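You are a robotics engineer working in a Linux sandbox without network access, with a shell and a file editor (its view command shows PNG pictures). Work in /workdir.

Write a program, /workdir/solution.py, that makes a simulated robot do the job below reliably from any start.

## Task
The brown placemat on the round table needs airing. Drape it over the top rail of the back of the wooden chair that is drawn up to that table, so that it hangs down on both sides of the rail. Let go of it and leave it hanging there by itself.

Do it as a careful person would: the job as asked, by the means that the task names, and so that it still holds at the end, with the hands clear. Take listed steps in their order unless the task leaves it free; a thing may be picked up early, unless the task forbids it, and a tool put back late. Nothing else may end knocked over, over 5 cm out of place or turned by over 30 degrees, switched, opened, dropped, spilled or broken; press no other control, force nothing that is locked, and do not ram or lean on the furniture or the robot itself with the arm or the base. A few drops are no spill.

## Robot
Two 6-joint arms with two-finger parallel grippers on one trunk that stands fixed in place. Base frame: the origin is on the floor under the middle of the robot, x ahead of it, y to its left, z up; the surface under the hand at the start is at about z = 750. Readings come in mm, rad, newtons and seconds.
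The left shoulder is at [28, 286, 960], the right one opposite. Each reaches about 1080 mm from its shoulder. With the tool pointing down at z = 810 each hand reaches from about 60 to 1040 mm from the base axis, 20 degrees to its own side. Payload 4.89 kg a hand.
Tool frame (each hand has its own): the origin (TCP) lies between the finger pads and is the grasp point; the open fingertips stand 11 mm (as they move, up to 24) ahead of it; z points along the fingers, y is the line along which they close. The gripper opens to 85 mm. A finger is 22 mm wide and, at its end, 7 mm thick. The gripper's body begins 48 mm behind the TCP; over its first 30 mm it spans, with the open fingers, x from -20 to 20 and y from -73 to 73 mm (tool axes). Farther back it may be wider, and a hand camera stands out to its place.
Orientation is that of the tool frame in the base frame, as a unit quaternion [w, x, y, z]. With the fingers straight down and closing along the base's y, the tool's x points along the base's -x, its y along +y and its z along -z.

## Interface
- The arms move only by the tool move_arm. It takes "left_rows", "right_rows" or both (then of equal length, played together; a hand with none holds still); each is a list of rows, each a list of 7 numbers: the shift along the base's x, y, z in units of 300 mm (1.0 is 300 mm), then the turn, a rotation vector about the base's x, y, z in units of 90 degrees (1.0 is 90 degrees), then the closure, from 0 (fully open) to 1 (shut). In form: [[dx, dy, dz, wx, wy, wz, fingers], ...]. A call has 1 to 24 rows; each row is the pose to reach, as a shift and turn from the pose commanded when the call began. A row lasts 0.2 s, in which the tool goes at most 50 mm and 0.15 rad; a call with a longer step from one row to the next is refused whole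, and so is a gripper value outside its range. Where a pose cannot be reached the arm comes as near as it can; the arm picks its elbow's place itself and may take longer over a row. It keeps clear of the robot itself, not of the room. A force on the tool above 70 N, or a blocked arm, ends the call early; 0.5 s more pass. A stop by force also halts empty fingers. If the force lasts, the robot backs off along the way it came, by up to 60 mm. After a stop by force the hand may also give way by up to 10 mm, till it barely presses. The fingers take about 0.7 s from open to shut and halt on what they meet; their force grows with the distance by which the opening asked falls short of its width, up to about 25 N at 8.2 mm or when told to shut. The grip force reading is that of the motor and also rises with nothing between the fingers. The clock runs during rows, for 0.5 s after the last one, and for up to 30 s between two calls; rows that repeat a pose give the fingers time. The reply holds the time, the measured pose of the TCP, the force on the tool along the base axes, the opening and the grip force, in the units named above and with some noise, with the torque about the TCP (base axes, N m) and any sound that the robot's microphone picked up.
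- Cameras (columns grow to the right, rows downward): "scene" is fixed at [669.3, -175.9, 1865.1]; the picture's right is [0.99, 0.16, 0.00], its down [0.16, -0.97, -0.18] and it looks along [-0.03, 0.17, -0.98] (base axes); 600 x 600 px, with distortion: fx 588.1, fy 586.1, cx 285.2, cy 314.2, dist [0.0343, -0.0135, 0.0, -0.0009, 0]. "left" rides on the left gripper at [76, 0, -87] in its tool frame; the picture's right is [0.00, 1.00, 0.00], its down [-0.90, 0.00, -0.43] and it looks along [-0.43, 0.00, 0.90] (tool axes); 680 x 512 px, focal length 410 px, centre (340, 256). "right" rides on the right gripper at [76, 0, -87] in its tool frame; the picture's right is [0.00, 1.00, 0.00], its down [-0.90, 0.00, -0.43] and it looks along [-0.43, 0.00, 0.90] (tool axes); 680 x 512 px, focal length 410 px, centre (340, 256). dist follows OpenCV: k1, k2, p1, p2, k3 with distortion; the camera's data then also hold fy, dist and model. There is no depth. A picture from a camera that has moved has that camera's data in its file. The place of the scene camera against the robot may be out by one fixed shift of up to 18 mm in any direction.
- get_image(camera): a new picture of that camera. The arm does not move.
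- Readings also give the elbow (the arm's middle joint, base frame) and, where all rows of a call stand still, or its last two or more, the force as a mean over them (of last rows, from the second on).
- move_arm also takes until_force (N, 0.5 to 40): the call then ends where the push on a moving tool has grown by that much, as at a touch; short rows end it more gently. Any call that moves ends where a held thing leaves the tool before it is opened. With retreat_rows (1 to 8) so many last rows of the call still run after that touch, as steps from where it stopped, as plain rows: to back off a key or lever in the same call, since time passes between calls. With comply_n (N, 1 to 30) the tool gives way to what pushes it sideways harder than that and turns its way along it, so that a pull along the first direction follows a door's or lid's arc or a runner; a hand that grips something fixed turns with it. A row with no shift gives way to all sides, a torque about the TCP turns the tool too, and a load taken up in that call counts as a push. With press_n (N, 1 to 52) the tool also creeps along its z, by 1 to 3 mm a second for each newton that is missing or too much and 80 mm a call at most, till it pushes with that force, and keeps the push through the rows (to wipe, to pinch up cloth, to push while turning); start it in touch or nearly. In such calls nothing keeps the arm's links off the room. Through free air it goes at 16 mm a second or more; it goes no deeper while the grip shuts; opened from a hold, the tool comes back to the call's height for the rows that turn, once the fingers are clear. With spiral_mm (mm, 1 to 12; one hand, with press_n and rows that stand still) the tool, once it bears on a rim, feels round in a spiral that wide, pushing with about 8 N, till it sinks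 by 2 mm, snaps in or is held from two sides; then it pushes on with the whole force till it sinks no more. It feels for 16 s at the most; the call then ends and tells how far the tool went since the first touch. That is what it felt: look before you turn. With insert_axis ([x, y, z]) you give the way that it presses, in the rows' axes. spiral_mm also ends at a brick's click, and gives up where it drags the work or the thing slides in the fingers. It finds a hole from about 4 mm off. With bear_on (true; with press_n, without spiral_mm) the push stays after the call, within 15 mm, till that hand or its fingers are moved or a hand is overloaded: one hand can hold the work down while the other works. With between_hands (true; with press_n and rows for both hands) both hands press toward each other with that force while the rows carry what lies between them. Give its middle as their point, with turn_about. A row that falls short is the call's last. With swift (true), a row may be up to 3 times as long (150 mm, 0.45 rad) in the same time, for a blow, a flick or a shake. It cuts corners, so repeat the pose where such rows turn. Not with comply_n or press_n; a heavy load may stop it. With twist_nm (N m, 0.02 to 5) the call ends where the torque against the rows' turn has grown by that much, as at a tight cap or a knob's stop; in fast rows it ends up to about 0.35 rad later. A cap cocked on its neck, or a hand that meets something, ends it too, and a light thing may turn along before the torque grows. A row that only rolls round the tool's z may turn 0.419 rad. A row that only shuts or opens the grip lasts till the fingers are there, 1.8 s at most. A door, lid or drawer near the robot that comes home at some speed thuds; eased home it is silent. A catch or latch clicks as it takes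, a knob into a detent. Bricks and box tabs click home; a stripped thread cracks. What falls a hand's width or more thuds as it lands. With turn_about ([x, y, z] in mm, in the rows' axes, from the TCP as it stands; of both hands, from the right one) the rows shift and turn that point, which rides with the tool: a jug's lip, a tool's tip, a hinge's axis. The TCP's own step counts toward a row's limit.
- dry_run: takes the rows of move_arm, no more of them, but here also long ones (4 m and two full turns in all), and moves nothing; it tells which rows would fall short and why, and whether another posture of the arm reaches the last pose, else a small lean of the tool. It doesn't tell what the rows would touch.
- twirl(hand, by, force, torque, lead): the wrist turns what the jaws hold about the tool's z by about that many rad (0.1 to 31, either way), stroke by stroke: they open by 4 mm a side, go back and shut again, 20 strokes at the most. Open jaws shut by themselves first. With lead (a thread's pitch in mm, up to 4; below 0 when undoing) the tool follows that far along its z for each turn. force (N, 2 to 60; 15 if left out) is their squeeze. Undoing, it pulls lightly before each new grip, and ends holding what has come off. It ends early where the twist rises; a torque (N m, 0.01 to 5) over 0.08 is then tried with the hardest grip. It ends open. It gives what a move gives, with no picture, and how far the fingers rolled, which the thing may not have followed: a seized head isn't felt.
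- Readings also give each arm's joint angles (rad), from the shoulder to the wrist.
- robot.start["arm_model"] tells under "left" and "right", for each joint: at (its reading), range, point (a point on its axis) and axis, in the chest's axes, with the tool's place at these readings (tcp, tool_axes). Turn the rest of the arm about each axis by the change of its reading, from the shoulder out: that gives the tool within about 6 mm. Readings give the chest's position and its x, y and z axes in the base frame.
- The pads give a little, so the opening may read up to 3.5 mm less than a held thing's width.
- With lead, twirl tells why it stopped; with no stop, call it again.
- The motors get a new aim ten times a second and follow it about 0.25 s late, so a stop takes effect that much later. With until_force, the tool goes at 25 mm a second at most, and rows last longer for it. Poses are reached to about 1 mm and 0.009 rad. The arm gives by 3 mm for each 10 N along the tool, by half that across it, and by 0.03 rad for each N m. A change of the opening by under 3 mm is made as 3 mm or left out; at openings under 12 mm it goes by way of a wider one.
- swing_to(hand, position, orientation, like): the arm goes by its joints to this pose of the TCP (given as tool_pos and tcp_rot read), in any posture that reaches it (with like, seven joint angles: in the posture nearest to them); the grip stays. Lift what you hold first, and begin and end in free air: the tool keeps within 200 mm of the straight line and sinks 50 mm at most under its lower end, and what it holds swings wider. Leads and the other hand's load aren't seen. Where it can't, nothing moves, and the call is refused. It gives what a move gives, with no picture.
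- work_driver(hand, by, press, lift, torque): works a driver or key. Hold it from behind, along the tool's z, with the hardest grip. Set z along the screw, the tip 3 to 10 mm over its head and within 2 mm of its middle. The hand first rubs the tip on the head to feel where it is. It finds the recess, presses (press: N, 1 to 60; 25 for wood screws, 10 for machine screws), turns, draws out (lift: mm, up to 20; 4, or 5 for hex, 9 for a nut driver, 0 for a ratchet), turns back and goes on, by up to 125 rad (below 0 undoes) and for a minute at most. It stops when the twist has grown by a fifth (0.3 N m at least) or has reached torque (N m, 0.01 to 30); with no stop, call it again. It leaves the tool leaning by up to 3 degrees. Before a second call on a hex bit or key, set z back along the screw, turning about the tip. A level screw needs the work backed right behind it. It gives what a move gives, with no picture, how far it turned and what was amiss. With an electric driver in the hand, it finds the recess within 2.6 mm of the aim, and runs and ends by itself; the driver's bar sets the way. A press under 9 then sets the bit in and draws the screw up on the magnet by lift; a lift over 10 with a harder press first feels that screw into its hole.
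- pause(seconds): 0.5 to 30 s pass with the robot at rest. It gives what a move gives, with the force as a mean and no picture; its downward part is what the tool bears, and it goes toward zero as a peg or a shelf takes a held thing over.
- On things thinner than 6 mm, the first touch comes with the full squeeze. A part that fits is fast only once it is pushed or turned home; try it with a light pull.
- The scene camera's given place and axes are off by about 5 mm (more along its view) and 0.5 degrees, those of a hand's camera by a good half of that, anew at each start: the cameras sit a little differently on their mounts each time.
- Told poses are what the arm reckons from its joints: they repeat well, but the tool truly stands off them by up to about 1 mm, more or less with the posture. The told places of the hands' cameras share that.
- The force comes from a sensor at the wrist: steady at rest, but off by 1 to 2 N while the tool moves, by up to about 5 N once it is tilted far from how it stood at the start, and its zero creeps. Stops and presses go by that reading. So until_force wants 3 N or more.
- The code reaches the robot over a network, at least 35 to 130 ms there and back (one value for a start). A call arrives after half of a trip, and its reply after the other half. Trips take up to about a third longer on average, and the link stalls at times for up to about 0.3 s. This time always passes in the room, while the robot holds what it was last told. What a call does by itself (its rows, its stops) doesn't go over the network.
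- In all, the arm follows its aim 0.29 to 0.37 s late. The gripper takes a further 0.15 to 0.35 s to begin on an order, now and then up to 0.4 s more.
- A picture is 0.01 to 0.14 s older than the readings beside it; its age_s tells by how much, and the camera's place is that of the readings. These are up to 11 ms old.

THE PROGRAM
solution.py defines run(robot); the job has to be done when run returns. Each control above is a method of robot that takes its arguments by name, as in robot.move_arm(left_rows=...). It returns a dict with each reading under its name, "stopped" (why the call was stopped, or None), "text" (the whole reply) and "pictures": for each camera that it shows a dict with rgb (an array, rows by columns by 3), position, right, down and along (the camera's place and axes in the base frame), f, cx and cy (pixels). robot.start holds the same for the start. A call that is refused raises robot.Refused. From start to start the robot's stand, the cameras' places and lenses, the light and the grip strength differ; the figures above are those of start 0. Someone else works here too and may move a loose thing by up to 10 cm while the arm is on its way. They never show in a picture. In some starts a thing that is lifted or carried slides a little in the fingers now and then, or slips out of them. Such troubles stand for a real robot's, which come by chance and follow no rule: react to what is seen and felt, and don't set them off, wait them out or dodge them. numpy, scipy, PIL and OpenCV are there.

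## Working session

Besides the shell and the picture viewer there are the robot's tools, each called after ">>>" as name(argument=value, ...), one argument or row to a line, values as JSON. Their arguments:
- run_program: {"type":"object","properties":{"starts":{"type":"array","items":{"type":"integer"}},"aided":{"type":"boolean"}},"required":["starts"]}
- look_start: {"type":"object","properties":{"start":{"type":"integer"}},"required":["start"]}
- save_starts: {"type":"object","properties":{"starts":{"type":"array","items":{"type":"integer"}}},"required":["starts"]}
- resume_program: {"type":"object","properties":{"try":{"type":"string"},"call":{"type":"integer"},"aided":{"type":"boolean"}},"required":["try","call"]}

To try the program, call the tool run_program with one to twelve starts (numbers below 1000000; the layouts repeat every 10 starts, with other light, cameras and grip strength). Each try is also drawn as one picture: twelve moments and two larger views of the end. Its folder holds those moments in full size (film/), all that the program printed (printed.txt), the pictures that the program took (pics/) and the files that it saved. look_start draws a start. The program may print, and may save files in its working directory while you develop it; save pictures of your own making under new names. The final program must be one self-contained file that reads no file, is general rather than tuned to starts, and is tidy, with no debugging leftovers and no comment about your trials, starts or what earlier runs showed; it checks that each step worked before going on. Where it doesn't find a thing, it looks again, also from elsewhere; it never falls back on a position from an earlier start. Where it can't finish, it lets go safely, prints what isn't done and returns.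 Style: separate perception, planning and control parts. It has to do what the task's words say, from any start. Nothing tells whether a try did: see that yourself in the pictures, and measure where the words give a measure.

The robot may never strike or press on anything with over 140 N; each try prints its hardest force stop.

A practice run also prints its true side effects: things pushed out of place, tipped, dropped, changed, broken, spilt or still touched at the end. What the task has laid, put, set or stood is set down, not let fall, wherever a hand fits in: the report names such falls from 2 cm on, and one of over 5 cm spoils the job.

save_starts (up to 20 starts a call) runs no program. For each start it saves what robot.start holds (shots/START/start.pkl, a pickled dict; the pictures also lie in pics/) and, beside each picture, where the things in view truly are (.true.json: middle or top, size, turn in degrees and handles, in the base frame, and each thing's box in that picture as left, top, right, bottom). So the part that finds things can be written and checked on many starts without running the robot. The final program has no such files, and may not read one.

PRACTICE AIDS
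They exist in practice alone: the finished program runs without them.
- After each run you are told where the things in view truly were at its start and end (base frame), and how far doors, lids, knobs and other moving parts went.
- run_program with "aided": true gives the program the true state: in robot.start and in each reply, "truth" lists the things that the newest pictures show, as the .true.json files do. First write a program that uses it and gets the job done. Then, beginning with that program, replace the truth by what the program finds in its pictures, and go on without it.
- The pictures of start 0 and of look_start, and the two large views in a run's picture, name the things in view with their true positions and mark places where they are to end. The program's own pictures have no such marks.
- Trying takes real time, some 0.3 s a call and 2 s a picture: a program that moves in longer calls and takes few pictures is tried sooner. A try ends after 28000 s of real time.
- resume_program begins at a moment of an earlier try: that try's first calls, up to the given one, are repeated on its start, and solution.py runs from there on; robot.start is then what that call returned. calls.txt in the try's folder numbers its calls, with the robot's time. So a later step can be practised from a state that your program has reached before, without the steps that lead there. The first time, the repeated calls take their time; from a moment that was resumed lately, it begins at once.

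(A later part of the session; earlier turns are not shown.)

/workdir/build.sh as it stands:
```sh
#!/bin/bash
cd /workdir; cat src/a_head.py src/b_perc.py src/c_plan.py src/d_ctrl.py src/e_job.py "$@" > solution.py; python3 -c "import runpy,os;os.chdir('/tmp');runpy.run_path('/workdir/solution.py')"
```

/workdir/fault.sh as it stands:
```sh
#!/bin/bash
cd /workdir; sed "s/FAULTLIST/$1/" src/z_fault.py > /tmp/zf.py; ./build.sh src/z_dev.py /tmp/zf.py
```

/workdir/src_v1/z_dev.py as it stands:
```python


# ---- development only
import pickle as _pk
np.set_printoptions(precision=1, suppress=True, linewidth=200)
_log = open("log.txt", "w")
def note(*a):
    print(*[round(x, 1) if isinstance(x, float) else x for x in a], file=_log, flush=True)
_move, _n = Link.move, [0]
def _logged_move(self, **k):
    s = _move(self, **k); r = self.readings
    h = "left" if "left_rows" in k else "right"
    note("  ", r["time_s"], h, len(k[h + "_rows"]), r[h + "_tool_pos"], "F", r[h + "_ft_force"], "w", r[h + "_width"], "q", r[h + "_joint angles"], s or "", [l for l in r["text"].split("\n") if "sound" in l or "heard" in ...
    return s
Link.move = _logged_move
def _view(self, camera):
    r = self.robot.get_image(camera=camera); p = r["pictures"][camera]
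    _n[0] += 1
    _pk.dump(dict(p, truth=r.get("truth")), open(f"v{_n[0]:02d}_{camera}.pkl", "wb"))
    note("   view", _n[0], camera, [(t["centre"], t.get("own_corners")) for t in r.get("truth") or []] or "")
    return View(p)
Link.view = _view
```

```bash
cd /workdir && ./fault.sh '[("drop",1,0.7),("drop",1,0.85),("drop",1,1.0),("drop",2,0.7),("drop",2,1.0),("drop",2,1.0),("drag",(70,-30)),("drop",2,0.85),("drag",(20,100)),("drop",1,0.93)]'
```

```text
(no output)
```

>>> run_program(
  starts=[10,11,12,13,14,15,16,17,18,19],
  aided=true,
)

```text
start 10: the program ran to its end; ended at 140 s after 77 calls; force stops 0; side effects: none; picture: runs/013_start10/film.png
truly, at the start (base frame, mm): placemat middle [1011.0, -374.0, 752.0], its own corners [[787.0, -558.0, 753.0], [1091.0, -645.0, 755.0], [1221.0, -202.0, 756.0], [919.0, -114.0, 752.0]], 100% lying open
truly, at the end (base frame, mm): placemat middle [536.0, 257.0, 772.0], its own corners [[537.0, 205.0, 612.0], [497.0, 251.0, 849.0], [564.0, 307.0, 617.0], [511.0, 254.0, 714.0]], 20% lying open
fault ('drop', 1, 0.7)
Starting over: the placemat slipped out of the fingers.
The placemat hangs over the chair's top rail.

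start 11: the program ran to its end; ended at 390 s after 212 calls; force stops 0; side effects: none; picture: runs/013_start11/film.png
truly, at the start (base frame, mm): placemat middle [1011.0, -445.0, 752.0], its own corners [[787.0, -629.0, 753.0], [1091.0, -716.0, 755.0], [1221.0, -272.0, 756.0], [919.0, -185.0, 752.0]], 100% lying open
truly, at the end (base frame, mm): placemat middle [533.0, 192.0, 772.0], its own corners [[470.0, 258.0, 850.0], [559.0, 122.0, 677.0], [562.0, 231.0, 707.0], [554.0, 216.0, 580.0]], 21% lying open
fault ('drop', 1, 0.85)
Starting over: the placemat slipped out of the fingers.
Starting over: the fingers shut on nothing.
Starting over: the placemat hangs doubled up.
Starting over: the placemat hangs doubled up.
Starting over: the placemat hangs doubled up.
The placemat hangs over the chair's top rail.

start 12: the program ran to its end; ended at 136 s after 77 calls; force stops 0; side effects: none; picture: runs/013_start12/film.png
truly, at the start (base frame, mm): placemat middle [976.0, -409.0, 752.0], its own corners [[752.0, -593.0, 753.0], [1056.0, -680.0, 755.0], [1186.0, -237.0, 756.0], [883.0, -149.0, 752.0]], 100% lying open
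truly, at the end (base frame, mm): placemat middle [499.0, 223.0, 766.0], its own corners [[489.0, 157.0, 623.0], [542.0, 215.0, 803.0], [482.0, 300.0, 609.0], [588.0, 269.0, 720.0]], 20% lying open
fault ('drop', 1, 1.0)
Starting over: the placemat slipped out of the fingers.
The placemat hangs over the chair's top rail.

start 13: the program ran to its end; ended at 299 s after 165 calls; force stops 0; side effects: none; picture: runs/013_start13/film.png
truly, at the start (base frame, mm): placemat middle [1011.0, -374.0, 752.0], its own corners [[787.0, -558.0, 753.0], [1091.0, -645.0, 755.0], [1221.0, -202.0, 756.0], [919.0, -114.0, 752.0]], 100% lying open
truly, at the end (base frame, mm): placemat middle [521.0, 254.0, 766.0], its own corners [[477.0, 187.0, 613.0], [568.0, 249.0, 781.0], [500.0, 303.0, 625.0], [609.0, 313.0, 737.0]], 18% lying open
fault ('drop', 2, 0.7)
Starting over: the placemat slipped out of the fingers.
Starting over: the placemat hangs doubled up.
Starting over: the placemat hangs doubled up.
The placemat hangs over the chair's top rail.

start 14: the program ran to its end; ended at 389 s after 205 calls; force stops 0; side effects: none; picture: runs/013_start14/film.png
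truly, at the start (base frame, mm): placemat middle [1011.0, -444.0, 752.0], its own corners [[788.0, -629.0, 753.0], [1091.0, -715.0, 755.0], [1222.0, -272.0, 756.0], [919.0, -185.0, 752.0]], 100% lying open
truly, at the end (base frame, mm): placemat middle [543.0, 184.0, 778.0], its own corners [[729.0, 194.0, 716.0], [456.0, 243.0, 690.0], [426.0, 167.0, 853.0], [558.0, 85.0, 654.0]], 21% lying open
fault ('drop', 2, 1.0)
Starting over: the placemat slipped out of the fingers.
Starting over: the placemat hangs doubled up.
Starting over: the placemat hangs doubled up.
Starting over: the placemat hangs doubled up.
The placemat hangs over the chair's top rail.

start 15: the program ran to its end; ended at 163 s after 88 calls; force stops 0; side effects: none; picture: runs/013_start15/film.png
truly, at the start (base frame, mm): placemat middle [976.0, -409.0, 752.0], its own corners [[752.0, -593.0, 753.0], [1056.0, -680.0, 755.0], [1186.0, -237.0, 756.0], [883.0, -149.0, 752.0]], 100% lying open
truly, at the end (base frame, mm): placemat middle [511.0, 224.0, 779.0], its own corners [[354.0, 252.0, 749.0], [632.0, 278.0, 623.0], [361.0, 216.0, 866.0], [496.0, 161.0, 625.0]], 20% lying open
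fault ('drop', 2, 1.0)
Starting over: the placemat slipped out of the fingers.
The placemat hangs over the chair's top rail.

start 16: the program ran to its end; ended at 124 s after 63 calls; force stops 0; side effects: none; picture: runs/013_start16/film.png
truly, at the start (base frame, mm): placemat middle [1011.0, -374.0, 752.0], its own corners [[787.0, -558.0, 753.0], [1091.0, -645.0, 755.0], [1221.0, -202.0, 756.0], [919.0, -114.0, 752.0]], 100% lying open
truly, at the end (base frame, mm): placemat middle [551.0, 253.0, 748.0], its own corners [[410.0, 189.0, 606.0], [713.0, 201.0, 629.0], [684.0, 319.0, 653.0], [393.0, 273.0, 655.0]], 19% lying open
fault ('drag', (70, -30))

start 17: the program ran to its end; ended at 378 s after 205 calls; force stops 0; side effects: none; picture: runs/013_start17/film.png
truly, at the start (base frame, mm): placemat middle [1011.0, -444.0, 752.0], its own corners [[788.0, -629.0, 753.0], [1091.0, -715.0, 755.0], [1222.0, -272.0, 756.0], [919.0, -185.0, 752.0]], 100% lying open
truly, at the end (base frame, mm): placemat middle [545.0, 190.0, 791.0], its own corners [[407.0, 203.0, 764.0], [474.0, 130.0, 730.0], [484.0, 201.0, 814.0], [586.0, 186.0, 665.0]], 18% lying open
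fault ('drop', 2, 0.85)
Starting over: the placemat slipped out of the fingers.
Starting over: the placemat hangs doubled up.
Starting over: the placemat hangs doubled up.
Starting over: the placemat hangs doubled up.
The placemat hangs over the chair's top rail.

start 18: the program ran to its end; ended at 126 s after 63 calls; force stops 0; side effects: none; picture: runs/013_start18/film.png
truly, at the start (base frame, mm): placemat middle [976.0, -409.0, 752.0], its own corners [[752.0, -593.0, 753.0], [1056.0, -680.0, 755.0], [1186.0, -237.0, 756.0], [883.0, -149.0, 752.0]], 100% lying open
truly, at the end (base frame, mm): placemat middle [513.0, 217.0, 747.0], its own corners [[367.0, 150.0, 606.0], [672.0, 171.0, 624.0], [651.0, 255.0, 655.0], [359.0, 246.0, 654.0]], 19% lying open
fault ('drag', (20, 100))

start 19: the program ran to its end; ended at 371 s after 194 calls; force stops 0; side effects: none; picture: runs/013_start19/film.png
truly, at the start (base frame, mm): placemat middle [1011.0, -374.0, 752.0], its own corners [[787.0, -558.0, 753.0], [1091.0, -645.0, 755.0], [1221.0, -202.0, 756.0], [919.0, -114.0, 752.0]], 100% lying open
truly, at the end (base frame, mm): placemat middle [527.0, 255.0, 780.0], its own corners [[543.0, 279.0, 820.0], [550.0, 213.0, 630.0], [714.0, 270.0, 794.0], [481.0, 321.0, 641.0]], 22% lying open
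fault ('drop', 1, 0.93)
Starting over: the placemat slipped out of the fingers.
Starting over: the placemat hangs doubled up.
Starting over: the placemat hangs doubled up.
Starting over: the placemat hangs doubled up.
The placemat hangs over the chair's top rail.
```

```bash
cd /workdir && ls && cat build.sh && ./build.sh && wc -l solution.py && sed -n 1,330p solution.py
```

```text
build.sh
exp1.py
exp2.py
exp3.py
exp4.py
fault.sh
geo.py
kin.py
lib0.py
mont.py
pics
runs
sheet.py
shots
solution.py
src
src_v1
st1.py
st2.py
start0
t_all.py
t_g1.py
t_g10.py
t_g11.py
t_g2.py
t_g3.py
t_g4.py
t_g5.py
t_g6.py
t_g7.py
t_g8.py
t_g9.py
t_k.py
t_p2.py
t_perc.py
tl.py
viz
#!/bin/bash
cd /workdir; cat src/a_head.py src/b_perc.py src/c_plan.py src/d_ctrl.py src/e_job.py "$@" > solution.py; python3 -c "import runpy,os;os.chdir('/tmp');runpy.run_path('/workdir/solution.py')"
905 solution.py
"""Drape the placemat over the top rail of the chair's back.

One hand pinches the middle of a short edge of the mat, lifts it, lets the free
half down behind the rail and lays the held half down on the seat's side. The
other hand's camera measures the chair and checks the steps. Depth comes from
three pictures taken side by side. Lengths are in mm, in the base frame.
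"""
from contextlib import suppress
from dataclasses import dataclass

import cv2
import numpy as np
from scipy.spatial.transform import Rotation

UP = np.array([0.0, 0.0, 1.0])
AHEAD = np.array([1.0, 0.0, 0.0])
LEFT = np.array([0.0, 1.0, 0.0])
TABLE_HEIGHT = 750.0        # nominal; the true height is measured
JAW_SPAN = 85.0
TIP_AHEAD = 24.0            # shut fingertips ahead of the TCP
LONGEST_HANG = 500.0        # of a placemat held by a corner


class Setback(Exception):
    """A step did not work; the job can be taken up again."""


class GiveUp(Exception):
    """The job cannot be carried on."""


# =============================================================================
# Geometry
# =============================================================================

def unit(vector):
    vector = np.asarray(vector, float)
    return vector / np.linalg.norm(vector)


def flat(vector):
    return np.array([vector[0], vector[1], 0.0])


def turn(rotation_vector):
    return cv2.Rodrigues(np.asarray(rotation_vector, float))[0]


def turn_between(first, second):
    return Rotation.from_matrix(second @ first.T).as_rotvec()


def axes_from(z, y):
    """Axes (as columns) with the given z, and with y as near to the given as can be."""
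    z = unit(z)
    y = unit(y - z * (y @ z))
    return np.column_stack([np.cross(y, z), y, z])


@dataclass
class Pose:
    point: np.ndarray
    axes: np.ndarray

    def shifted(self, shift):
        return Pose(self.point + shift, self.axes)

    def toward(self, other, share):
        return Pose(self.point + share * (other.point - self.point),
                    turn(share * turn_between(self.axes, other.axes)) @ self.axes)

    def gap(self, other):
        """Distance and angle to another pose."""
        return (np.linalg.norm(other.point - self.point),
                np.linalg.norm(turn_between(self.axes, other.axes)))


# =============================================================================
# Perception
# =============================================================================

MAP_CELL = 2.0              # side of a cell in top-down maps
GREY_TONE = -0.13           # tones above this are not brown: fingers, walls, glare
WOOD_TONE = -0.52           # tones below this are the reddish wood of the chair


class View:
    """A hand camera's picture with its pose."""

    def __init__(self, picture):
        self.rgb = np.ascontiguousarray(picture["rgb"], np.uint8)
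        self.position = np.asarray(picture["position"], float)
        self.axes = Rotation.from_matrix(np.column_stack(
            [picture["right"], picture["down"], picture["along"]])).as_matrix()
        self.lens = np.array([[picture["f"], 0, picture["cx"]],
                              [0, picture.get("fy", picture["f"]), picture["cy"]],
                              [0, 0, 1.0]])
        smooth = cv2.GaussianBlur(self.rgb.astype(np.float32), (0, 0), 1.2) + 2
        # Green over red hardly changes with shade, and is higher on cloth than on wood.
        self.tone = np.log(smooth[..., 1] / smooth[..., 0])

    def sample(self, layer, points):
        """A layer's values where a 2-D array of points shows; NaN outside the picture."""
        local = (points - self.position) @ self.axes @ self.lens.T
        pixels = (local[..., :2] / np.maximum(local[..., 2:], 1.0)).astype(np.float32)
        return cv2.remap(layer.astype(np.float32), pixels, None, cv2.INTER_LINEAR,
                         borderMode=cv2.BORDER_CONSTANT, borderValue=np.nan)


@dataclass
class Scan:
    """Three pictures, with a point in space (or NaN) for each pixel of the middle one."""
    views: list
    points: np.ndarray

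    @property
    def view(self):
        return self.views[1]

    def tone_at(self, points):
        """The lowest tone of the three: glare moves with the camera, so it drops out."""
        return np.fmin.reduce([view.sample(view.tone, points) for view in self.views])


@dataclass
class Mat:
    outline: np.ndarray     # closed line round the cloth
    cut_off: np.ndarray     # the outline's points that lie at the end of the surface in view
    centre: np.ndarray
    along: np.ndarray       # direction of the long sides
    length: float
    width: float
    spread: bool            # lies flat and open

    @property
    def whole(self):
        return self.cut_off.mean() < 0.02

    def edge(self, outward):
        """Where the line from the centre in this direction leaves the cloth."""
        offsets = self.outline - self.centre
        on_line = np.abs(offsets @ np.cross(outward, UP)) < 12
        reach = offsets[on_line] @ outward
        return self.centre + outward * np.median(reach[reach > reach.max() - 15])


@dataclass
class Rail:
    top: np.ndarray         # middle of the rail's upper edge
    behind: np.ndarray      # level direction away from the seat
    length: float           # over the posts
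    bow: float              # how far the ends lie nearer to the seat than the middle
    post_top: float
    seat: np.ndarray        # middle of the seat

    @property
    def along(self):
        return np.cross(self.behind, UP)

    def points(self, along, behind, above):
        """Points at these distances along the rail, behind its curve and above its top."""
        behind = behind - self.bow * (2 * along / self.length) ** 2
        return self.top + np.stack([along, behind, above], axis=-1) @ [self.along, self.behind, UP]


def disc(diameter):
    return cv2.getStructuringElement(cv2.MORPH_ELLIPSE, (diameter, diameter))


def outlines(mask):
    return cv2.findContours(mask.astype(np.uint8), cv2.RETR_EXTERNAL, cv2.CHAIN_APPROX_NONE)[0]


def filled(outline, shape):
    return cv2.drawContours(np.zeros(shape, np.uint8), [outline], -1, 1, cv2.FILLED)


def evenly_lit(rgb):
    """A picture with its exposure taken out."""
    logs = np.log(cv2.GaussianBlur(rgb.astype(np.float32), (0, 0), 0.8) + 20)
    logs -= cv2.GaussianBlur(logs.mean(axis=2), (0, 0), 30)[..., None]
    return np.clip(128 + 130 * logs, 0, 255).astype(np.uint8)


def inverse_depth(view, other, disparities=112):
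    """Stereo match against a picture taken a step to the left or right."""
    to_view = view.lens @ view.axes.T @ other.axes @ np.linalg.inv(other.lens)
    pair = [evenly_lit(view.rgb), cv2.warpPerspective(evenly_lit(other.rgb), to_view, view.tone.shape[::-1])]
    step = (other.position - view.position) @ view.axes[:, 0]
    order = 1 if step > 0 else -1
    pair = [cv2.copyMakeBorder(rgb[:, ::order].copy(), 0, 0, disparities, 0, cv2.BORDER_CONSTANT)
            for rgb in pair]
    matcher = cv2.StereoSGBM_create(0, disparities, 5, P1=600, P2=3600, disp12MaxDiff=1,
                                    uniquenessRatio=8, speckleWindowSize=60, speckleRange=1,
                                    mode=cv2.STEREO_SGBM_MODE_HH4)
    disparity = matcher.compute(*pair)[:, disparities:][:, ::order] / 16.0
    return np.where(disparity > 6, disparity, np.nan) / (view.lens[0, 0] * abs(step))


def make_scan(views, tolerance=2.5):
    """Points on which the two outer pictures agree to within so many pixels."""
    before, view, after = views
    first, second = inverse_depth(view, before), inverse_depth(view, after)
    pixel = 2 / (view.lens[0, 0] * np.linalg.norm(after.position - before.position))
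    depth = np.where(np.abs(first - second) < tolerance * pixel, 2 / (first + second), np.nan)
    rows, columns = np.indices(depth.shape)
    rays = np.dstack([columns, rows, np.ones_like(rows)]) @ np.linalg.inv(view.lens).T
    return Scan(views, view.position + (rays * depth[..., None]) @ view.axes.T)


def find_level(scan, near):
    """Height of the large level surface that lies at about the given height."""
    heights = scan.points[..., 2]
    heights = heights[np.abs(heights - near) < 50]
    if heights.size < 5000:
        return None
    counts, edges = np.histogram(heights, np.arange(near - 50, near + 51, 4))
    return float(np.median(heights[np.abs(heights - edges[counts.argmax()] - 2) < 10]))


def sharpest_patch(tone, seen):
    """Mask of the pale patch with the sharpest rim in a top-down map, or None."""
    inner = cv2.erode(seen.astype(np.uint8), disc(7))
    slope = np.hypot(*np.gradient(cv2.GaussianBlur(tone, (0, 0), 1.0))) * inner
    best, best_score = None, 0.0
    for threshold in np.arange(WOOD_TONE, GREY_TONE, 0.01):
        patches = (seen & (tone > threshold)).astype(np.uint8)
        for outline in outlines(cv2.morphologyEx(patches, cv2.MORPH_OPEN, disc(7))):
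            area = cv2.contourArea(outline) * MAP_CELL ** 2
            if not 120 ** 2 < area < 550 ** 2:
                continue
            columns, rows = outline[:, 0].T
            sharpness = np.minimum(slope[rows, columns], 0.03).mean()
            if inner[rows, columns].mean() > 0.55 and sharpness > 0.008 and sharpness * area ** 0.2 > best_score:
                best, best_score = outline, sharpness * area ** 0.2
    return None if best is None else filled(best, tone.shape) > 0


def find_mat(scan, level):
    """The mat on the wooden surface at this height, or None."""
    heights = scan.points[..., 2] - level
    on_top = (heights > -20) & (heights < 120) & (scan.view.tone < GREY_TONE)
    on_top = cv2.morphologyEx(on_top.astype(np.uint8), cv2.MORPH_CLOSE, disc(15))
    if not on_top.any():
        return None
    surface = filled(max(outlines(on_top), key=cv2.contourArea), on_top.shape)
    surface = cv2.morphologyEx(surface, cv2.MORPH_CLOSE, disc(71)) > 0
    known = scan.points[surface & np.isfinite(heights) & (np.abs(heights) < 120)]
    if len(known) < 2000:
        return None
    low, high = np.percentile(known, [0.1, 99.9], axis=0)
    x, y = np.meshgrid(*(np.arange(low[k] - 30, high[k] + 30, MAP_CELL) for k in (0, 1)))
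    grid = np.dstack([x, y, np.full_like(x, level)])
    tone = np.nan_to_num(scan.tone_at(grid))
    seen = (scan.view.sample(surface, grid) > 0.5) & (tone < GREY_TONE)
    patch = sharpest_patch(tone, seen)
    if patch is None:
        return None

    centre = grid[patch].mean(axis=0)
    spreads, directions = np.linalg.eigh(np.cov(grid[patch][:, :2].T))
    sides = np.sqrt(12 * spreads)
    rectangle = (np.abs((grid - centre)[..., :2] @ directions) < sides / 2).all(axis=-1)
    squareness = (patch & rectangle).sum() / (patch | rectangle).sum()
    raised = (scan.view.sample(heights, grid)[patch] > 25).mean()
    columns, rows = outlines(patch)[0][:, 0].T
    cut_off = cv2.erode(seen.astype(np.uint8), disc(7))[rows, columns] == 0
    return Mat(grid[rows, columns], cut_off, centre, flat(directions[:, 1]), sides[1], sides[0],
               spread=squareness > 0.87 and raised < 0.03)


def lies_in_place(view, mat, margin=22.0):
    """Whether the picture shows the mat's edge along its outline, on all sides in view."""
    points = mat.outline[::4]
    tangents = np.roll(points, -3, axis=0) - np.roll(points, 3, axis=0)
    normals = np.cross(tangents, UP)
    normals *= np.sign(np.sum(normals * (points - mat.centre)))
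    normals *= margin / np.maximum(np.linalg.norm(normals, axis=1, keepdims=True), 1e-6)
    inside, outside = view.sample(view.tone, np.array([points - normals, points + normals]))
    visible = (inside < GREY_TONE) & (outside < GREY_TONE)
    return visible.mean() > 0.4 and (inside - outside > 0.04)[visible].mean() > 0.8


def fit_rail(points, lower_points):
    """A rail through a cluster of points, if it is thin and level and has a seat below."""
    middle = flat(points.mean(axis=0))
    along = flat(np.linalg.eigh(np.cov(points[:, :2].T))[1][:, 1])
    behind = np.cross(UP, along)
    offsets = lower_points - middle
    seat = lower_points[(np.abs(offsets @ along) < 220) & (np.abs(offsets @ behind) < 480)]
    if len(seat) < 1500:
        return None
    seat = seat[np.abs(seat[:, 2] - np.median(seat[:, 2])) < 25]
    if len(seat) < 1500:
        return None
    if (np.median(seat, axis=0) - middle) @ behind > 0:
        along, behind = -along, -behind

    s, n, z = (points - middle) @ along, (points - middle) @ behind, points[:, 2]
    first, last = np.percentile(s, [0.3, 99.7])
    centre, length = (first + last) / 2, last - first
    if not 200 < length < 600:
        return None
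    between_posts = np.abs(s - centre) < 0.38 * length
    if between_posts.sum() < 200:
        return None
    top = np.percentile(z[between_posts], 70)
    ridge = between_posts & (np.abs(z - top) < 15)
    curve = np.polyfit(s[ridge] - centre, n[ridge], 2)
    if ridge.sum() < 0.4 * between_posts.sum() or np.std(n[ridge] - np.polyval(curve, s[ridge] - centre)) > 14:
        return None
    seat_low, seat_high = np.percentile(seat[(seat - middle) @ behind < 0], [2, 98], axis=0)
    rail = Rail(top=middle + centre * along + curve[2] * behind + top * UP,
                behind=unit(behind - curve[1] * along), length=length,
                bow=-curve[0] * (length / 2) ** 2, post_top=np.percentile(z, 99.5),
                seat=(seat_low + seat_high) / 2)
    return rail if abs((rail.seat - rail.top) @ rail.along) < 40 else None


def find_rail(scan):
    """The top rail of a chair's back, seen from above."""
    heights = scan.points[..., 2]
    brown = scan.view.tone < GREY_TONE
    lower_points = scan.points[brown & (heights > 350) & (heights < 560)]
    points = scan.points[brown & (heights > TABLE_HEIGHT + 40) & (heights < 1100)]
    if len(points) < 300:
        return None
    cells = ((points[:, :2] - points[:, :2].min(axis=0)) / 10).astype(int)
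    counts = np.zeros(cells.max(axis=0) + 1, int)
    np.add.at(counts, tuple(cells.T), 1)
```

```bash
cd /workdir && sed -n 330,620p solution.py
```

```text
    np.add.at(counts, tuple(cells.T), 1)
    solid = (counts > 5).astype(np.uint8)
    for bridged in (17, 5):     # stereo leaves gaps in so thin a thing
        labels = (cv2.connectedComponents(cv2.dilate(solid, disc(bridged)))[1] * solid)[tuple(cells.T)]
        sizes = np.bincount(labels)
        for label in np.argsort(-sizes):
            rail = label and sizes[label] > 300 and fit_rail(points[labels == label], lower_points)
            if rail:
                return rail
    return None


def find_obstacles(scan, rail):
    """Where on the floor plan things stand higher than the seat, the chair's back included."""
    tall = scan.points[scan.points[..., 2] > rail.seat[2] + 150]
    cells, counts = np.unique(tall[:, :2] // 20, axis=0, return_counts=True)
    along = np.linspace(-0.5, 0.5, 15) * rail.length
    back = rail.points(along, np.full_like(along, -60), np.zeros_like(along))
    return np.vstack([20 * cells[counts > 30] + 10, back[:, :2]])


def dangling_length(views, tip):
    """How far cloth hangs down from the fingertips, or None if none is seen."""
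    scan = make_scan(views, tolerance=20)       # it sways between the pictures
    near = np.linalg.norm((scan.points - tip)[..., :2], axis=-1) < 170
    aside, drop = np.meshgrid(np.arange(-170.0, 171, 5), np.arange(100.0, LONGEST_HANG + 1, 5))
    across = unit(np.cross(UP, tip - scan.view.position))
    cloth = scan.view.sample(near, tip + aside[..., None] * across - drop[..., None] * UP) > 0.5
    filled_rows = cloth.sum(axis=1) >= 4
    return float(drop[filled_rows, 0].max()) if filled_rows.sum() > 10 else None


def draped_length(view, rail):
    """How far cloth reaches down from the rail, on the side from which it is seen."""
    share, drop = np.meshgrid(np.linspace(-0.4, 0.4, 60), np.arange(15.0, 400, 3))
    from_behind = (view.position - rail.top) @ rail.behind > 0
    # Behind the rail cloth hangs plumb; in front it lies on the sloping back.
    out = np.full_like(drop, 12) if from_behind else -12 - 0.2 * drop
    tone = view.sample(view.tone, rail.points(share * rail.length, out, -drop))
    wood = ~(tone > 0.65 * np.percentile(view.tone, 1))
    wood[-1] = True
    return float(np.percentile(drop[wood.argmax(axis=0), 0], 70))


def rail_unmoved(earlier, later, rail):
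    """Whether the chair's wood shows at the same pixels in two pictures from one place."""
    along, above = np.meshgrid(np.linspace(-0.6, 0.6, 120) * rail.length, np.arange(-150, 50, 3))
    points = rail.points(along, 0 * along, above)
    first, second = (view.sample(view.tone, points) for view in (earlier, later))
    both = np.isfinite(first) & np.isfinite(second)
    return both.any() and np.corrcoef(first[both], second[both])[0, 1] > 0.75


# =============================================================================
# Planning
# =============================================================================

PINCH_OPENING = 72.0
PINCH_GAP = 8.0             # the outer finger comes down this far beside the cloth
PINCHED = PINCH_OPENING - PINCH_GAP     # cloth that a pinch gathers
HOVER = 45.0                # height from which the hand feels its way down
PUT_DOWN_HEIGHT = 30.0      # of the TCP over the table when cloth is let go there
HAND_ROOM = 120.0           # level distances to keep from tall things
WRIST_ROOM = 95.0


class ArmModel:
    """Kinematics of one arm."""

    def __init__(self, start, side):
        model = start["arm_model"][side]
        chest, chest_axes = np.array(start["chest position"]), np.array(start["chest axes"])
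        self.rest = np.array(model["at"])
        self.limits = np.array(model["range"]).T
        self.points = chest + np.array(model["point"]) @ chest_axes
        self.axes = np.array(model["axis"]) @ chest_axes
        self.tool = Pose(chest + np.array(model["tcp"]) @ chest_axes,
                         (np.array(model["tool_axes"]) @ chest_axes).T)
        self.base = flat(self.points[0])

    def forward(self, angles):
        """The tool's pose, and each joint's point and axis."""
        rotation, shift = np.eye(3), np.zeros(3)
        points, axes = [], []
        for point, axis, change in zip(self.points, self.axes, angles - self.rest):
            points.append(rotation @ point + shift)
            axes.append(rotation @ axis)
            rotation = rotation @ turn(axis * change)
            shift = points[-1] - rotation @ point
        return (Pose(rotation @ self.tool.point + shift, rotation @ self.tool.axes),
                np.array(points), np.array(axes))

    def solve(self, pose):
        """Joint angles for a pose in the arm's starting posture, or None."""
        angles = self.rest.copy()
        for _ in range(80):
            tool, points, axes = self.forward(angles)
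            error = np.append(pose.point - tool.point, 300 * turn_between(tool.axes, pose.axes))
            if np.linalg.norm(error) < 0.5:
                return angles
            jacobian = np.vstack([np.cross(axes, tool.point - points).T, 300 * axes.T])
            step = jacobian.T @ np.linalg.solve(jacobian @ jacobian.T + 100 * np.eye(6), error)
            angles = np.clip(angles + step * min(1, 0.25 / np.abs(step).max()), *self.limits)
        return None

    def reaches(self, pose, lowest_wrist=0.0):
        """Whether the pose is reached with a bent elbow and the wrist not locked or low."""
        angles = self.solve(pose)
        return (angles is not None and angles[1] > -0.55 and angles[3] > 0.15 and np.sin(angles[5]) > 0.3
                and self.forward(angles)[1][3:6, 2].min() > lowest_wrist)


def pinch_at(arm, edge, outward):
    """The pose that turns up the cloth's edge at this point, or None if out of reach."""
    point = edge - outward * (PINCH_OPENING / 2 - PINCH_GAP)
    away = unit(flat(point - arm.base))
    closing = outward if outward @ np.cross(UP, away) > 0 else -outward
    for lean in (0.0, 0.09, 0.18):
        pose = Pose(point, axes_from(lean * (away - outward * (away @ outward)) - UP, closing))
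        if arm.reaches(pose.shifted(HOVER * UP)):
            return pose
    return None


def pinches_at(arm, mat, edges):
    """The pinches at those of these points of the mat that are in reach."""
    return filter(None, (pinch_at(arm, edge, unit(edge - mat.centre)) for edge in edges))


def plan_side_pinch(arm, mat):
    """A pinch in the middle of a short side, from which a spread mat hangs open, or None."""
    edges = sorted([mat.edge(mat.along), mat.edge(-mat.along)], key=lambda edge: np.linalg.norm(edge - arm.base))
    return next(pinches_at(arm, mat, edges), None)


def plan_heap_pinch(arm, mat, away_from, obstacles):
    """A pinch on a crumpled mat, as far from a point as hand and wrist have room, or None."""
    def has_room(pinch):
        joints = arm.forward(arm.solve(pinch))[1][3:]
        gaps = np.linalg.norm(joints[:, None, :2] - obstacles, axis=-1)
        return (gaps > WRIST_ROOM).all() and (np.linalg.norm(obstacles - pinch.point[:2], axis=1) > HAND_ROOM).all()

    offsets = mat.outline[~mat.cut_off][::8] - mat.centre
    offsets = offsets[np.argsort(-np.linalg.norm(mat.centre + offsets - away_from, axis=1))]
    edges = mat.centre + np.vstack([offsets, 0.5 * offsets])
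    return next(filter(has_room, pinches_at(arm, mat, edges)), None)


def plan_pull(arm, mat):
    """A pinch on the near side, and a shift that draws the mat closer without turning it."""
    near = unit(flat(arm.base - mat.centre))
    edges = [mat.edge(turn(angle * UP) @ near) for angle in (0, 0.3, -0.3, 0.6, -0.6, 0.9, -0.9)]
    pinch = next(pinches_at(arm, mat, edges), None)
    if pinch is None:
        raise GiveUp("the placemat lies out of reach")
    return pinch, 70 * unit(flat(pinch.point - mat.centre))


def carrying_pose(arm, rail, tips, degrees, table_level):
    """The first of these fingertip places that is in reach, leaning toward the rail's far side."""
    facing = np.sign(rail.behind @ np.cross(UP, rail.top - arm.base))
    for tip in tips:
        for lean in np.radians(sorted(range(0, 95, 5), key=lambda lean: abs(lean - degrees))):
            axes = axes_from(np.sin(lean) * rail.behind - np.cos(lean) * UP,
                             facing * (np.cos(lean) * rail.behind + np.sin(lean) * UP))
            pose = Pose(tip - TIP_AHEAD * axes[:, 2], axes)
            if arm.reaches(pose, lowest_wrist=table_level + 85):
                return pose
    raise GiveUp("the chair's back lies out of reach")


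def above(arm, pose, height, inward):
    """The pose raised to a height and drawn toward the arm's base."""
    return Pose(flat(pose.point) + inward * unit(flat(arm.base - pose.point)) + height * UP, pose.axes)


def plan_lift(arm, pinch, hang, rail, table):
    """The way up from a pinch to a place between the table's given point and the seat."""
    tips = [flat(table + share * (rail.seat - table)) + (table[2] + hang) * UP
            for share in (0.5, 0.6, 0.7)]
    return [above(arm, pinch, table[2] + 100, 25), carrying_pose(arm, rail, tips, 25, table[2])]


@dataclass
class Drape:
    """The tool's way, in stretches."""
    ready: Pose             # high above the seat
    cross: list             # over the rail
    lower: list             # free half down behind the rail, held half over it
    lay: list               # held half down to the chair's back


def plan_drape(arm, hang, flare, rail, table_level):
    """The way of a hand from which cloth hangs down so far and flares out so wide.

    Once the free half hangs behind the rail, the fingertips circle the rail at
    the distance that leaves the mat's middle on top of it.
    """
    def pose(tips, degrees):
        return carrying_pose(arm, rail, tips, degrees, table_level)

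    def around_rail(degrees):
        angle = np.radians(degrees)
        return rail.top + (hang - PINCHED) / 2 * (np.cos(angle) * UP - np.sin(angle) * rail.behind)

    def over_rail(distances):
        return [flat(rail.top) + distance * rail.behind + (rail.post_top + hang + gap) * UP
                for gap in (55, 25) for distance in distances]

    beyond = np.arange(flare + 25, 20, -20)
    return Drape(
        ready=pose(over_rail([-230]), 45),
        cross=[pose(over_rail(beyond), 70)],
        lower=[pose([around_rail(0) + (distance - 25) * rail.behind + 10 * UP for distance in beyond], 55)]
        + [pose([around_rail(degrees)], 55 - degrees / 7.5) for degrees in range(0, 121, 20)],
        lay=[pose([around_rail(degrees)], 35) for degrees in (133, 146)])


def behind_chair(arm, rail, aside, behind, height):
    """A place behind the chair's back, to the side on which the arm stands."""
    side = rail.along * np.sign((arm.base - rail.top) @ rail.along)
    return rail.top + aside * side + behind * rail.behind + height * UP


# =============================================================================
# Control
# =============================================================================

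ROW_TIME = 0.2
MOST_ROWS = 22
EMPTY_WIDTH = 1.5           # shut jaws read less than this with nothing between them


class Link:
    """The robot and its newest readings."""

    def __init__(self, robot):
        self.robot = robot
        self.readings = robot.start

    def move(self, **arguments):
        self.readings = self.robot.move_arm(**arguments)
        return self.readings["stopped"]

    def pause(self, seconds):
        self.readings = self.robot.pause(seconds=seconds)

    def view(self, camera):
        return View(self.robot.get_image(camera=camera)["pictures"][camera])


class Hand:
    """One arm with its gripper and camera."""

    def __init__(self, link, side):
        self.link, self.side = link, side
        self.arm = ArmModel(link.robot.start, side)
        self.closure = 0.0
        camera, tool = View(link.robot.start["pictures"][side]), self.pose
        self.mount = Pose((camera.position - tool.point) @ tool.axes, tool.axes.T @ camera.axes)

    @property
    def pose(self):
        w, x, y, z = self.link.readings[f"{self.side}_tcp_rot"]
        return Pose(np.array(self.link.readings[f"{self.side}_tool_pos"], float),
                    Rotation.from_quat([x, y, z, w]).as_matrix())

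    @property
    def holds(self):
        return self.closure == 1.0 and self.link.readings[f"{self.side}_width"] > EMPTY_WIDTH

    def play(self, poses, **options):
        """One call through these poses; gives why it was stopped, or None."""
        now = self.pose
        rows = [[*((pose.point - now.point) / 300).tolist(),
                 *(turn_between(now.axes, pose.axes) / (np.pi / 2)).tolist(), self.closure]
                for pose in poses]
        return self.link.move(**{f"{self.side}_rows": rows}, **options)

    def follow(self, way, speed=220.0, **options):
        """Go through the poses with a soft start and end; gives why it was stopped, or None."""
        way = list(way)
        while way:
            knots = [self.pose] + way
            gaps = np.array([a.gap(b) for a, b in zip(knots, knots[1:])])
            steps = np.maximum(gaps[:, 0] / (speed * ROW_TIME), gaps[:, 1] / 0.13)
            marks = np.append(0, np.cumsum(steps + 1e-6))
            calls = int(np.ceil(marks[-1] / (MOST_ROWS - 2)))
            span = marks[-1] / calls
            count = int(np.ceil(span)) + 2
            weights = np.minimum(np.minimum(np.arange(1, count + 1), np.arange(count, 0, -1)), 3)
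```

```bash
cd /workdir && sed -n 620,905p solution.py; cat src/z_dev.py; ls runs
```

```text
            weights = np.minimum(np.minimum(np.arange(1, count + 1), np.arange(count, 0, -1)), 3)
            poses = []
            for mark in span * np.cumsum(weights) / weights.sum():
                k = min(np.searchsorted(marks, mark) - 1, len(way) - 1)
                poses.append(knots[k].toward(knots[k + 1], (mark - marks[k]) / (marks[k + 1] - marks[k])))
            stopped = self.play(poses, **options)
            if stopped:
                return stopped
            if self.pose.gap(poses[-1])[0] > 25:
                return "the arm fell short"
            way = way[k:] if calls > 1 else []
        return None

    def go(self, *way, **options):
        """Move through free air."""
        stopped = self.follow(way, **options)
        if stopped:
            raise GiveUp(f"the {self.side} hand could not go on ({stopped})")

    def open(self, width=JAW_SPAN):
        self.closure = 1 - width / JAW_SPAN
        self.play([self.pose] * 3)

    def pinch(self):
        """Shut the jaws while they bear on the cloth; tells whether they hold some."""
        self.closure = 1.0
        self.play([self.pose] * 5, press_n=8)
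        return self.holds

    def aiming(self, position, target, heading=None):
        """The tool's pose that points the camera from a position at a target."""
        heading = flat(target - position) if heading is None else heading
        axes = axes_from(target - position, heading + UP) @ self.mount.axes.T
        return Pose(position - axes @ self.mount.point, axes)

    def view(self):
        return self.link.view(self.side)

    def three_views(self, position, target, heading=None):
        """Three pictures side by side, from as near to the position as the arm can take them."""
        easy = self.arm.base + 480 * unit(flat(position - self.arm.base)) + position[2] * UP
        for place in np.linspace(position, easy, 6):
            middle = self.aiming(place, target, heading)
            step = middle.axes @ self.mount.axes[:, 0] * 0.14 * np.linalg.norm(target - place)
            poses = [middle.shifted(-step), middle, middle.shifted(step)]
            if all(self.arm.reaches(pose) for pose in poses):
                break
        if step @ (middle.point - self.pose.point) < 0:
            poses.reverse()
        views = []
        for pose in poses:
            self.go(pose)
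            views.append(self.view())
        return views


# =============================================================================
# The job
# =============================================================================

ATTEMPTS = 10
LEAST_DRAPE = 80.0          # the mat has to hang down this far on each side
CORNER_HANG = 450.0         # a crumpled mat that hangs down this far is held by a corner
OPEN_FLARE, HEAP_FLARE = 40.0, 120.0    # how far hanging cloth stands out toward the rail


class Job:
    def __init__(self, robot):
        self.link = Link(robot)
        self.worker, self.watcher = Hand(self.link, "right"), Hand(self.link, "left")
        self.table_level = TABLE_HEIGHT
        self.rail = None
        self.first_mat = None       # the mat as it was first seen
        self.reached_for = None     # the mat's centre when the hand last went for it
        self.put_down = None        # the pinch at which the mat last lay open on the table
        self.way_back = []          # the worker's poses since it went for the mat
        self.unfoldings = 0

    # ---- Looking

    def stand_aside(self):
        """Take the watcher out of the worker's way, with the rail in view."""
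        hand = self.watcher
        hand.go(hand.aiming(behind_chair(hand.arm, self.rail, 150, 330, 500), self.rail.top))

    def look_for_rail(self):
        ahead = self.watcher.arm.base / 2 + 500 * AHEAD + (TABLE_HEIGHT + 100) * UP
        looks = [(ahead + shift, AHEAD) for shift in (0, -120 * LEFT, -120 * AHEAD, 100 * LEFT)]
        if self.rail:
            looks.insert(0, (self.rail.top - 50 * self.rail.behind, self.rail.along))
        for target, heading in looks:
            rail = find_rail(make_scan(self.watcher.three_views(target + 470 * UP, target, heading)))
            if rail:
                self.rail = rail
                self.stand_aside()
                return
        raise GiveUp("the chair's back was not found")

    def look_down(self, target, distance):
        """The worker's scan of a place from above, from this much nearer to its base."""
        way = unit(flat(target - self.worker.arm.base))
        position = flat(target) - distance * way + (self.table_level + 600) * UP
        return make_scan(self.worker.three_views(position, target + 40 * way))

    def look_on_table(self, place, distance):
        scan = self.look_down(flat(place) + self.table_level * UP, distance)
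        self.table_level = find_level(scan, TABLE_HEIGHT) or self.table_level
        return find_mat(scan, self.table_level)

    def look_for_mat(self):
        """The mat on the table or else on the seat, and the tall things around it."""
        for bearing, reach in ((0, 1000), (0.3, 850), (-0.3, 950), (0.25, 1050)):
            mat = self.look_on_table(self.worker.arm.base + reach * turn(bearing * UP) @ AHEAD, 420)
            if mat and not (mat.whole and mat.spread):
                mat = self.look_on_table(mat.centre, 520) or mat
            if mat:
                return mat, np.zeros((0, 2))
            if self.first_mat:
                scan = self.look_down(self.rail.seat, 200)
                mat = find_mat(scan, self.rail.seat[2])
                if mat:
                    return mat, find_obstacles(scan, self.rail)
        raise GiveUp("the placemat was found neither on the table nor on the seat")

    def lies_open(self, mat):
        first = self.first_mat
        return mat.whole and mat.spread and mat.length * mat.width > 0.92 * first.length * first.width

    def measure_hang(self):
        hand, pose = self.watcher, self.worker.pose
        tip = pose.point + TIP_AHEAD * pose.axes[:, 2]
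        for height in (450, 350):
            self.link.pause(3)
            position = behind_chair(hand.arm, self.rail, 70, 300, height)
            hang = dangling_length(hand.three_views(position, tip - 300 * UP), tip)
            self.stand_aside()
            if hang:
                return hang
        raise Setback("no cloth is seen hanging from the hand")

    def is_draped(self):
        rail, target = self.rail, self.rail.top - 90 * UP
        self.worker.go(self.worker.aiming(rail.top - 400 * rail.behind + 220 * UP, target))
        self.watcher.go(self.watcher.aiming(behind_chair(self.watcher.arm, rail, 60, 300, 330), target))
        return all(draped_length(hand.view(), rail) > LEAST_DRAPE for hand in (self.worker, self.watcher))

    # ---- Handling

    def take_hold(self, pinch, mat):
        hand, seat, lies_open = self.worker, flat(self.rail.seat), self.lies_open(mat)
        found_again = self.reached_for is not None and np.linalg.norm(mat.centre - self.reached_for) < 15
        watched = lies_open and not found_again
        self.reached_for = mat.centre
        if watched:
            beyond = mat.centre + 150 * unit(flat(mat.centre) - seat)
            self.watcher.go(self.watcher.aiming(seat + (self.table_level + 500) * UP, beyond))
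        hand.closure = 1 - PINCH_OPENING / JAW_SPAN
        self.way_back = [pinch.shifted(PUT_DOWN_HEIGHT * UP)]
        hand.go(above(hand.arm, pinch, self.table_level + 200, 100),
                pinch.shifted((HOVER if lies_open else 2 * HOVER) * UP))
        if not hand.follow([pinch.shifted(-15 * UP)], until_force=4):
            raise Setback("the fingers met nothing")
        if watched and not lies_in_place(self.watcher.view(), mat):
            raise Setback("the placemat is no longer where it was seen")
        if not hand.pinch():
            raise Setback("the fingers shut on nothing")
        self.stand_aside()

    def carry(self, way, **options):
        stopped = self.worker.follow(way, **options)
        if stopped:
            self.link.pause(0.5)
        if not self.worker.holds:
            raise Setback("the placemat slipped out of the fingers")
        if stopped and "until_force" not in options:
            raise Setback(f"the placemat could not be carried on ({stopped})")
        self.way_back += way

    def let_go(self):
        hand = self.worker
        self.way_back = []
        if hand.closure == 1.0:
            hand.open(42)
        back = hand.pose.shifted(-130 * hand.pose.axes[:, 2])
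        hand.follow([back, above(hand.arm, back, max(back.point[2], self.table_level + 130), 0)])
        hand.closure = 0.0

    def back_out(self):
        """Lay down what is held by the way that it came, and take the hand clear."""
        if self.worker.holds:
            self.worker.follow(self.way_back[::-1], speed=150)
        if self.way_back:
            self.let_go()

    # ---- Steps

    def draw_closer(self, mat):
        pinch, shift = plan_pull(self.worker.arm, mat)
        self.take_hold(pinch, mat)
        raised = self.worker.pose.shifted(8 * UP)
        self.carry([raised, raised.shifted(shift)], speed=100)
        self.let_go()

    def lift(self, pinch, hang):
        table = flat(self.first_mat.centre) + self.table_level * UP
        way = plan_lift(self.worker.arm, pinch, hang or LONGEST_HANG, self.rail, table)
        self.carry(way, speed=180)
        if self.put_down:
            self.way_back = [self.put_down.shifted(PUT_DOWN_HEIGHT * UP), way[-1]]

    def bring_to_chair(self, hang):
        """Hold the mat above the seat; gives the plan for the chair as it then stands."""
        arm, waiting = self.worker.arm, self.worker.pose
        flare = OPEN_FLARE if hang else HEAP_FLARE
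        for _ in range(3):
            self.look_for_rail()
            earlier = self.watcher.view()
            if hang is None:
                self.carry([plan_drape(arm, LONGEST_HANG, flare, self.rail, self.table_level).ready], speed=180)
                hang = self.measure_hang()
                if hang < CORNER_HANG and self.unfoldings < 3:
                    self.unfoldings += 1
                    raise Setback("the placemat hangs doubled up")
            plan = plan_drape(arm, hang, flare, self.rail, self.table_level)
            self.carry([plan.ready], speed=180)
            if rail_unmoved(earlier, self.watcher.view(), self.rail):
                return plan
            self.carry([waiting], speed=180)
        raise GiveUp("the chair does not stay in one place")

    def drape(self, plan):
        try:
            self.carry(plan.cross, speed=130)
            self.carry(plan.lower, speed=150)
            self.carry(plan.lay, until_force=6)
        except Setback:
            # A mat that has slipped this late may have landed over the rail.
            if self.worker.holds:
                raise
        self.let_go()
        if not self.is_draped():
            raise Setback("the placemat does not hang down on both sides of the rail")

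    def attempt(self):
        """One go at the job; tells whether it is done."""
        mat, obstacles = self.look_for_mat()
        self.first_mat = self.first_mat or mat
        if self.lies_open(mat):
            pinch, hang = plan_side_pinch(self.worker.arm, mat), mat.length - PINCHED
            self.put_down = pinch or self.put_down
        else:
            # A mat that was laid down from the hand ends in a corner, farthest from there.
            held_end = self.put_down.point if self.unfoldings and self.put_down else mat.centre
            pinch, hang = plan_heap_pinch(self.worker.arm, mat, held_end, obstacles), None
        if pinch is None and len(obstacles):
            raise GiveUp("there is no room to take hold of the placemat on the seat")
        if pinch is None:
            self.draw_closer(mat)
            return False
        self.take_hold(pinch, mat)
        self.lift(pinch, hang)
        self.drape(self.bring_to_chair(hang))
        return True

    def do(self):
        self.look_for_rail()
        for _ in range(ATTEMPTS):
            try:
                if self.attempt():
                    return
            except Setback as setback:
                print(f"Starting over: {setback}.")
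                self.back_out()
                self.stand_aside()
        raise GiveUp("no attempt worked")


def run(robot):
    job = Job(robot)
    try:
        job.do()
        print("The placemat hangs over the chair's top rail.")
    except (GiveUp, robot.Refused) as reason:
        print(f"Not done: the placemat is not draped over the rail, since {reason}.")
        with suppress(robot.Refused):
            job.back_out()


# ---- development only
import pickle as _pk
np.set_printoptions(precision=1, suppress=True, linewidth=200)
_log = open("log.txt", "w")
def note(*a):
    print(*[round(x, 1) if isinstance(x, float) else x for x in a], file=_log, flush=True)
_move, _n = Link.move, [0]
def _logged_move(self, **k):
    s = _move(self, **k); r = self.readings
    h = "left" if "left_rows" in k else "right"
    note("  ", r["time_s"], h, len(k[h + "_rows"]), r[h + "_tool_pos"], "F", r[h + "_ft_force"], "w", r[h + "_width"], "q", r[h + "_joint angles"], (s or "")[:150], [l for l in r["text"].split("\n") if "sound" in l or "heard" in l] or "")
    return s
Link.move = _logged_move
def _view(self, camera):
    r = self.robot.get_image(camera=camera); p = r["pictures"][camera]
    _n[0] += 1
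    _pk.dump(dict(p, truth=r.get("truth")), open(f"v{_n[0]:02d}_{camera}.pkl", "wb"))
    note("   view", _n[0], camera, [(t["centre"], t.get("own_corners")) for t in r.get("truth") or []] or "")
    return View(p)
Link.view = _view
def _show(v):
    if isinstance(v, Mat):
        return f"{v.centre} {v.length:.0f}x{v.width:.0f} along {v.along*100} whole {v.whole} spread {v.spread}"
    if isinstance(v, Rail):
        return f"{v.top} behind {v.behind*100} len {v.length:.0f} bow {v.bow:.0f} post {v.post_top:.0f} seat {v.seat}"
    if isinstance(v, Pose):
        return f"{v.point} z {v.axes[:,2]*100} y {v.axes[:,1]*100}"
    return v
def _wrap(name):
    f = globals()[name]
    def g(*a, **k):
        v = f(*a, **k); note(name, _show(v)); return v
    globals()[name] = g
for _name in "find_mat find_rail find_level lies_in_place rail_unmoved draped_length dangling_length plan_side_pinch plan_heap_pinch".split():
    if _name in globals():
        _wrap(_name)
002_start8
003_start0
004_start0
005_start0
006_start0
007_start1
007_start10
007_start2
007_start3
007_start4
007_start5
007_start6
007_start7
007_start8
007_start9
008_start20
008_start21
008_start22
008_start23
008_start24
008_start25
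008_start26
008_start27
008_start28
008_start29
008_start30
008_start31
009_start40
009_start41
009_start42
009_start43
009_start44
009_start45
009_start46
009_start47
009_start48
009_start49
009_start50
009_start51
010_start0
010_start1
010_start2
010_start3
010_start4
010_start5
010_start6
010_start7
010_start8
010_start9
011_start10
011_start11
011_start12
011_start13
011_start14
011_start15
011_start16
011_start17
011_start18
011_start19
012_start12
012_start14
012_start15
012_start16
012_start17
012_start19
013_start10
013_start11
013_start12
013_start13
013_start14
013_start15
013_start16
013_start17
013_start18
013_start19
```

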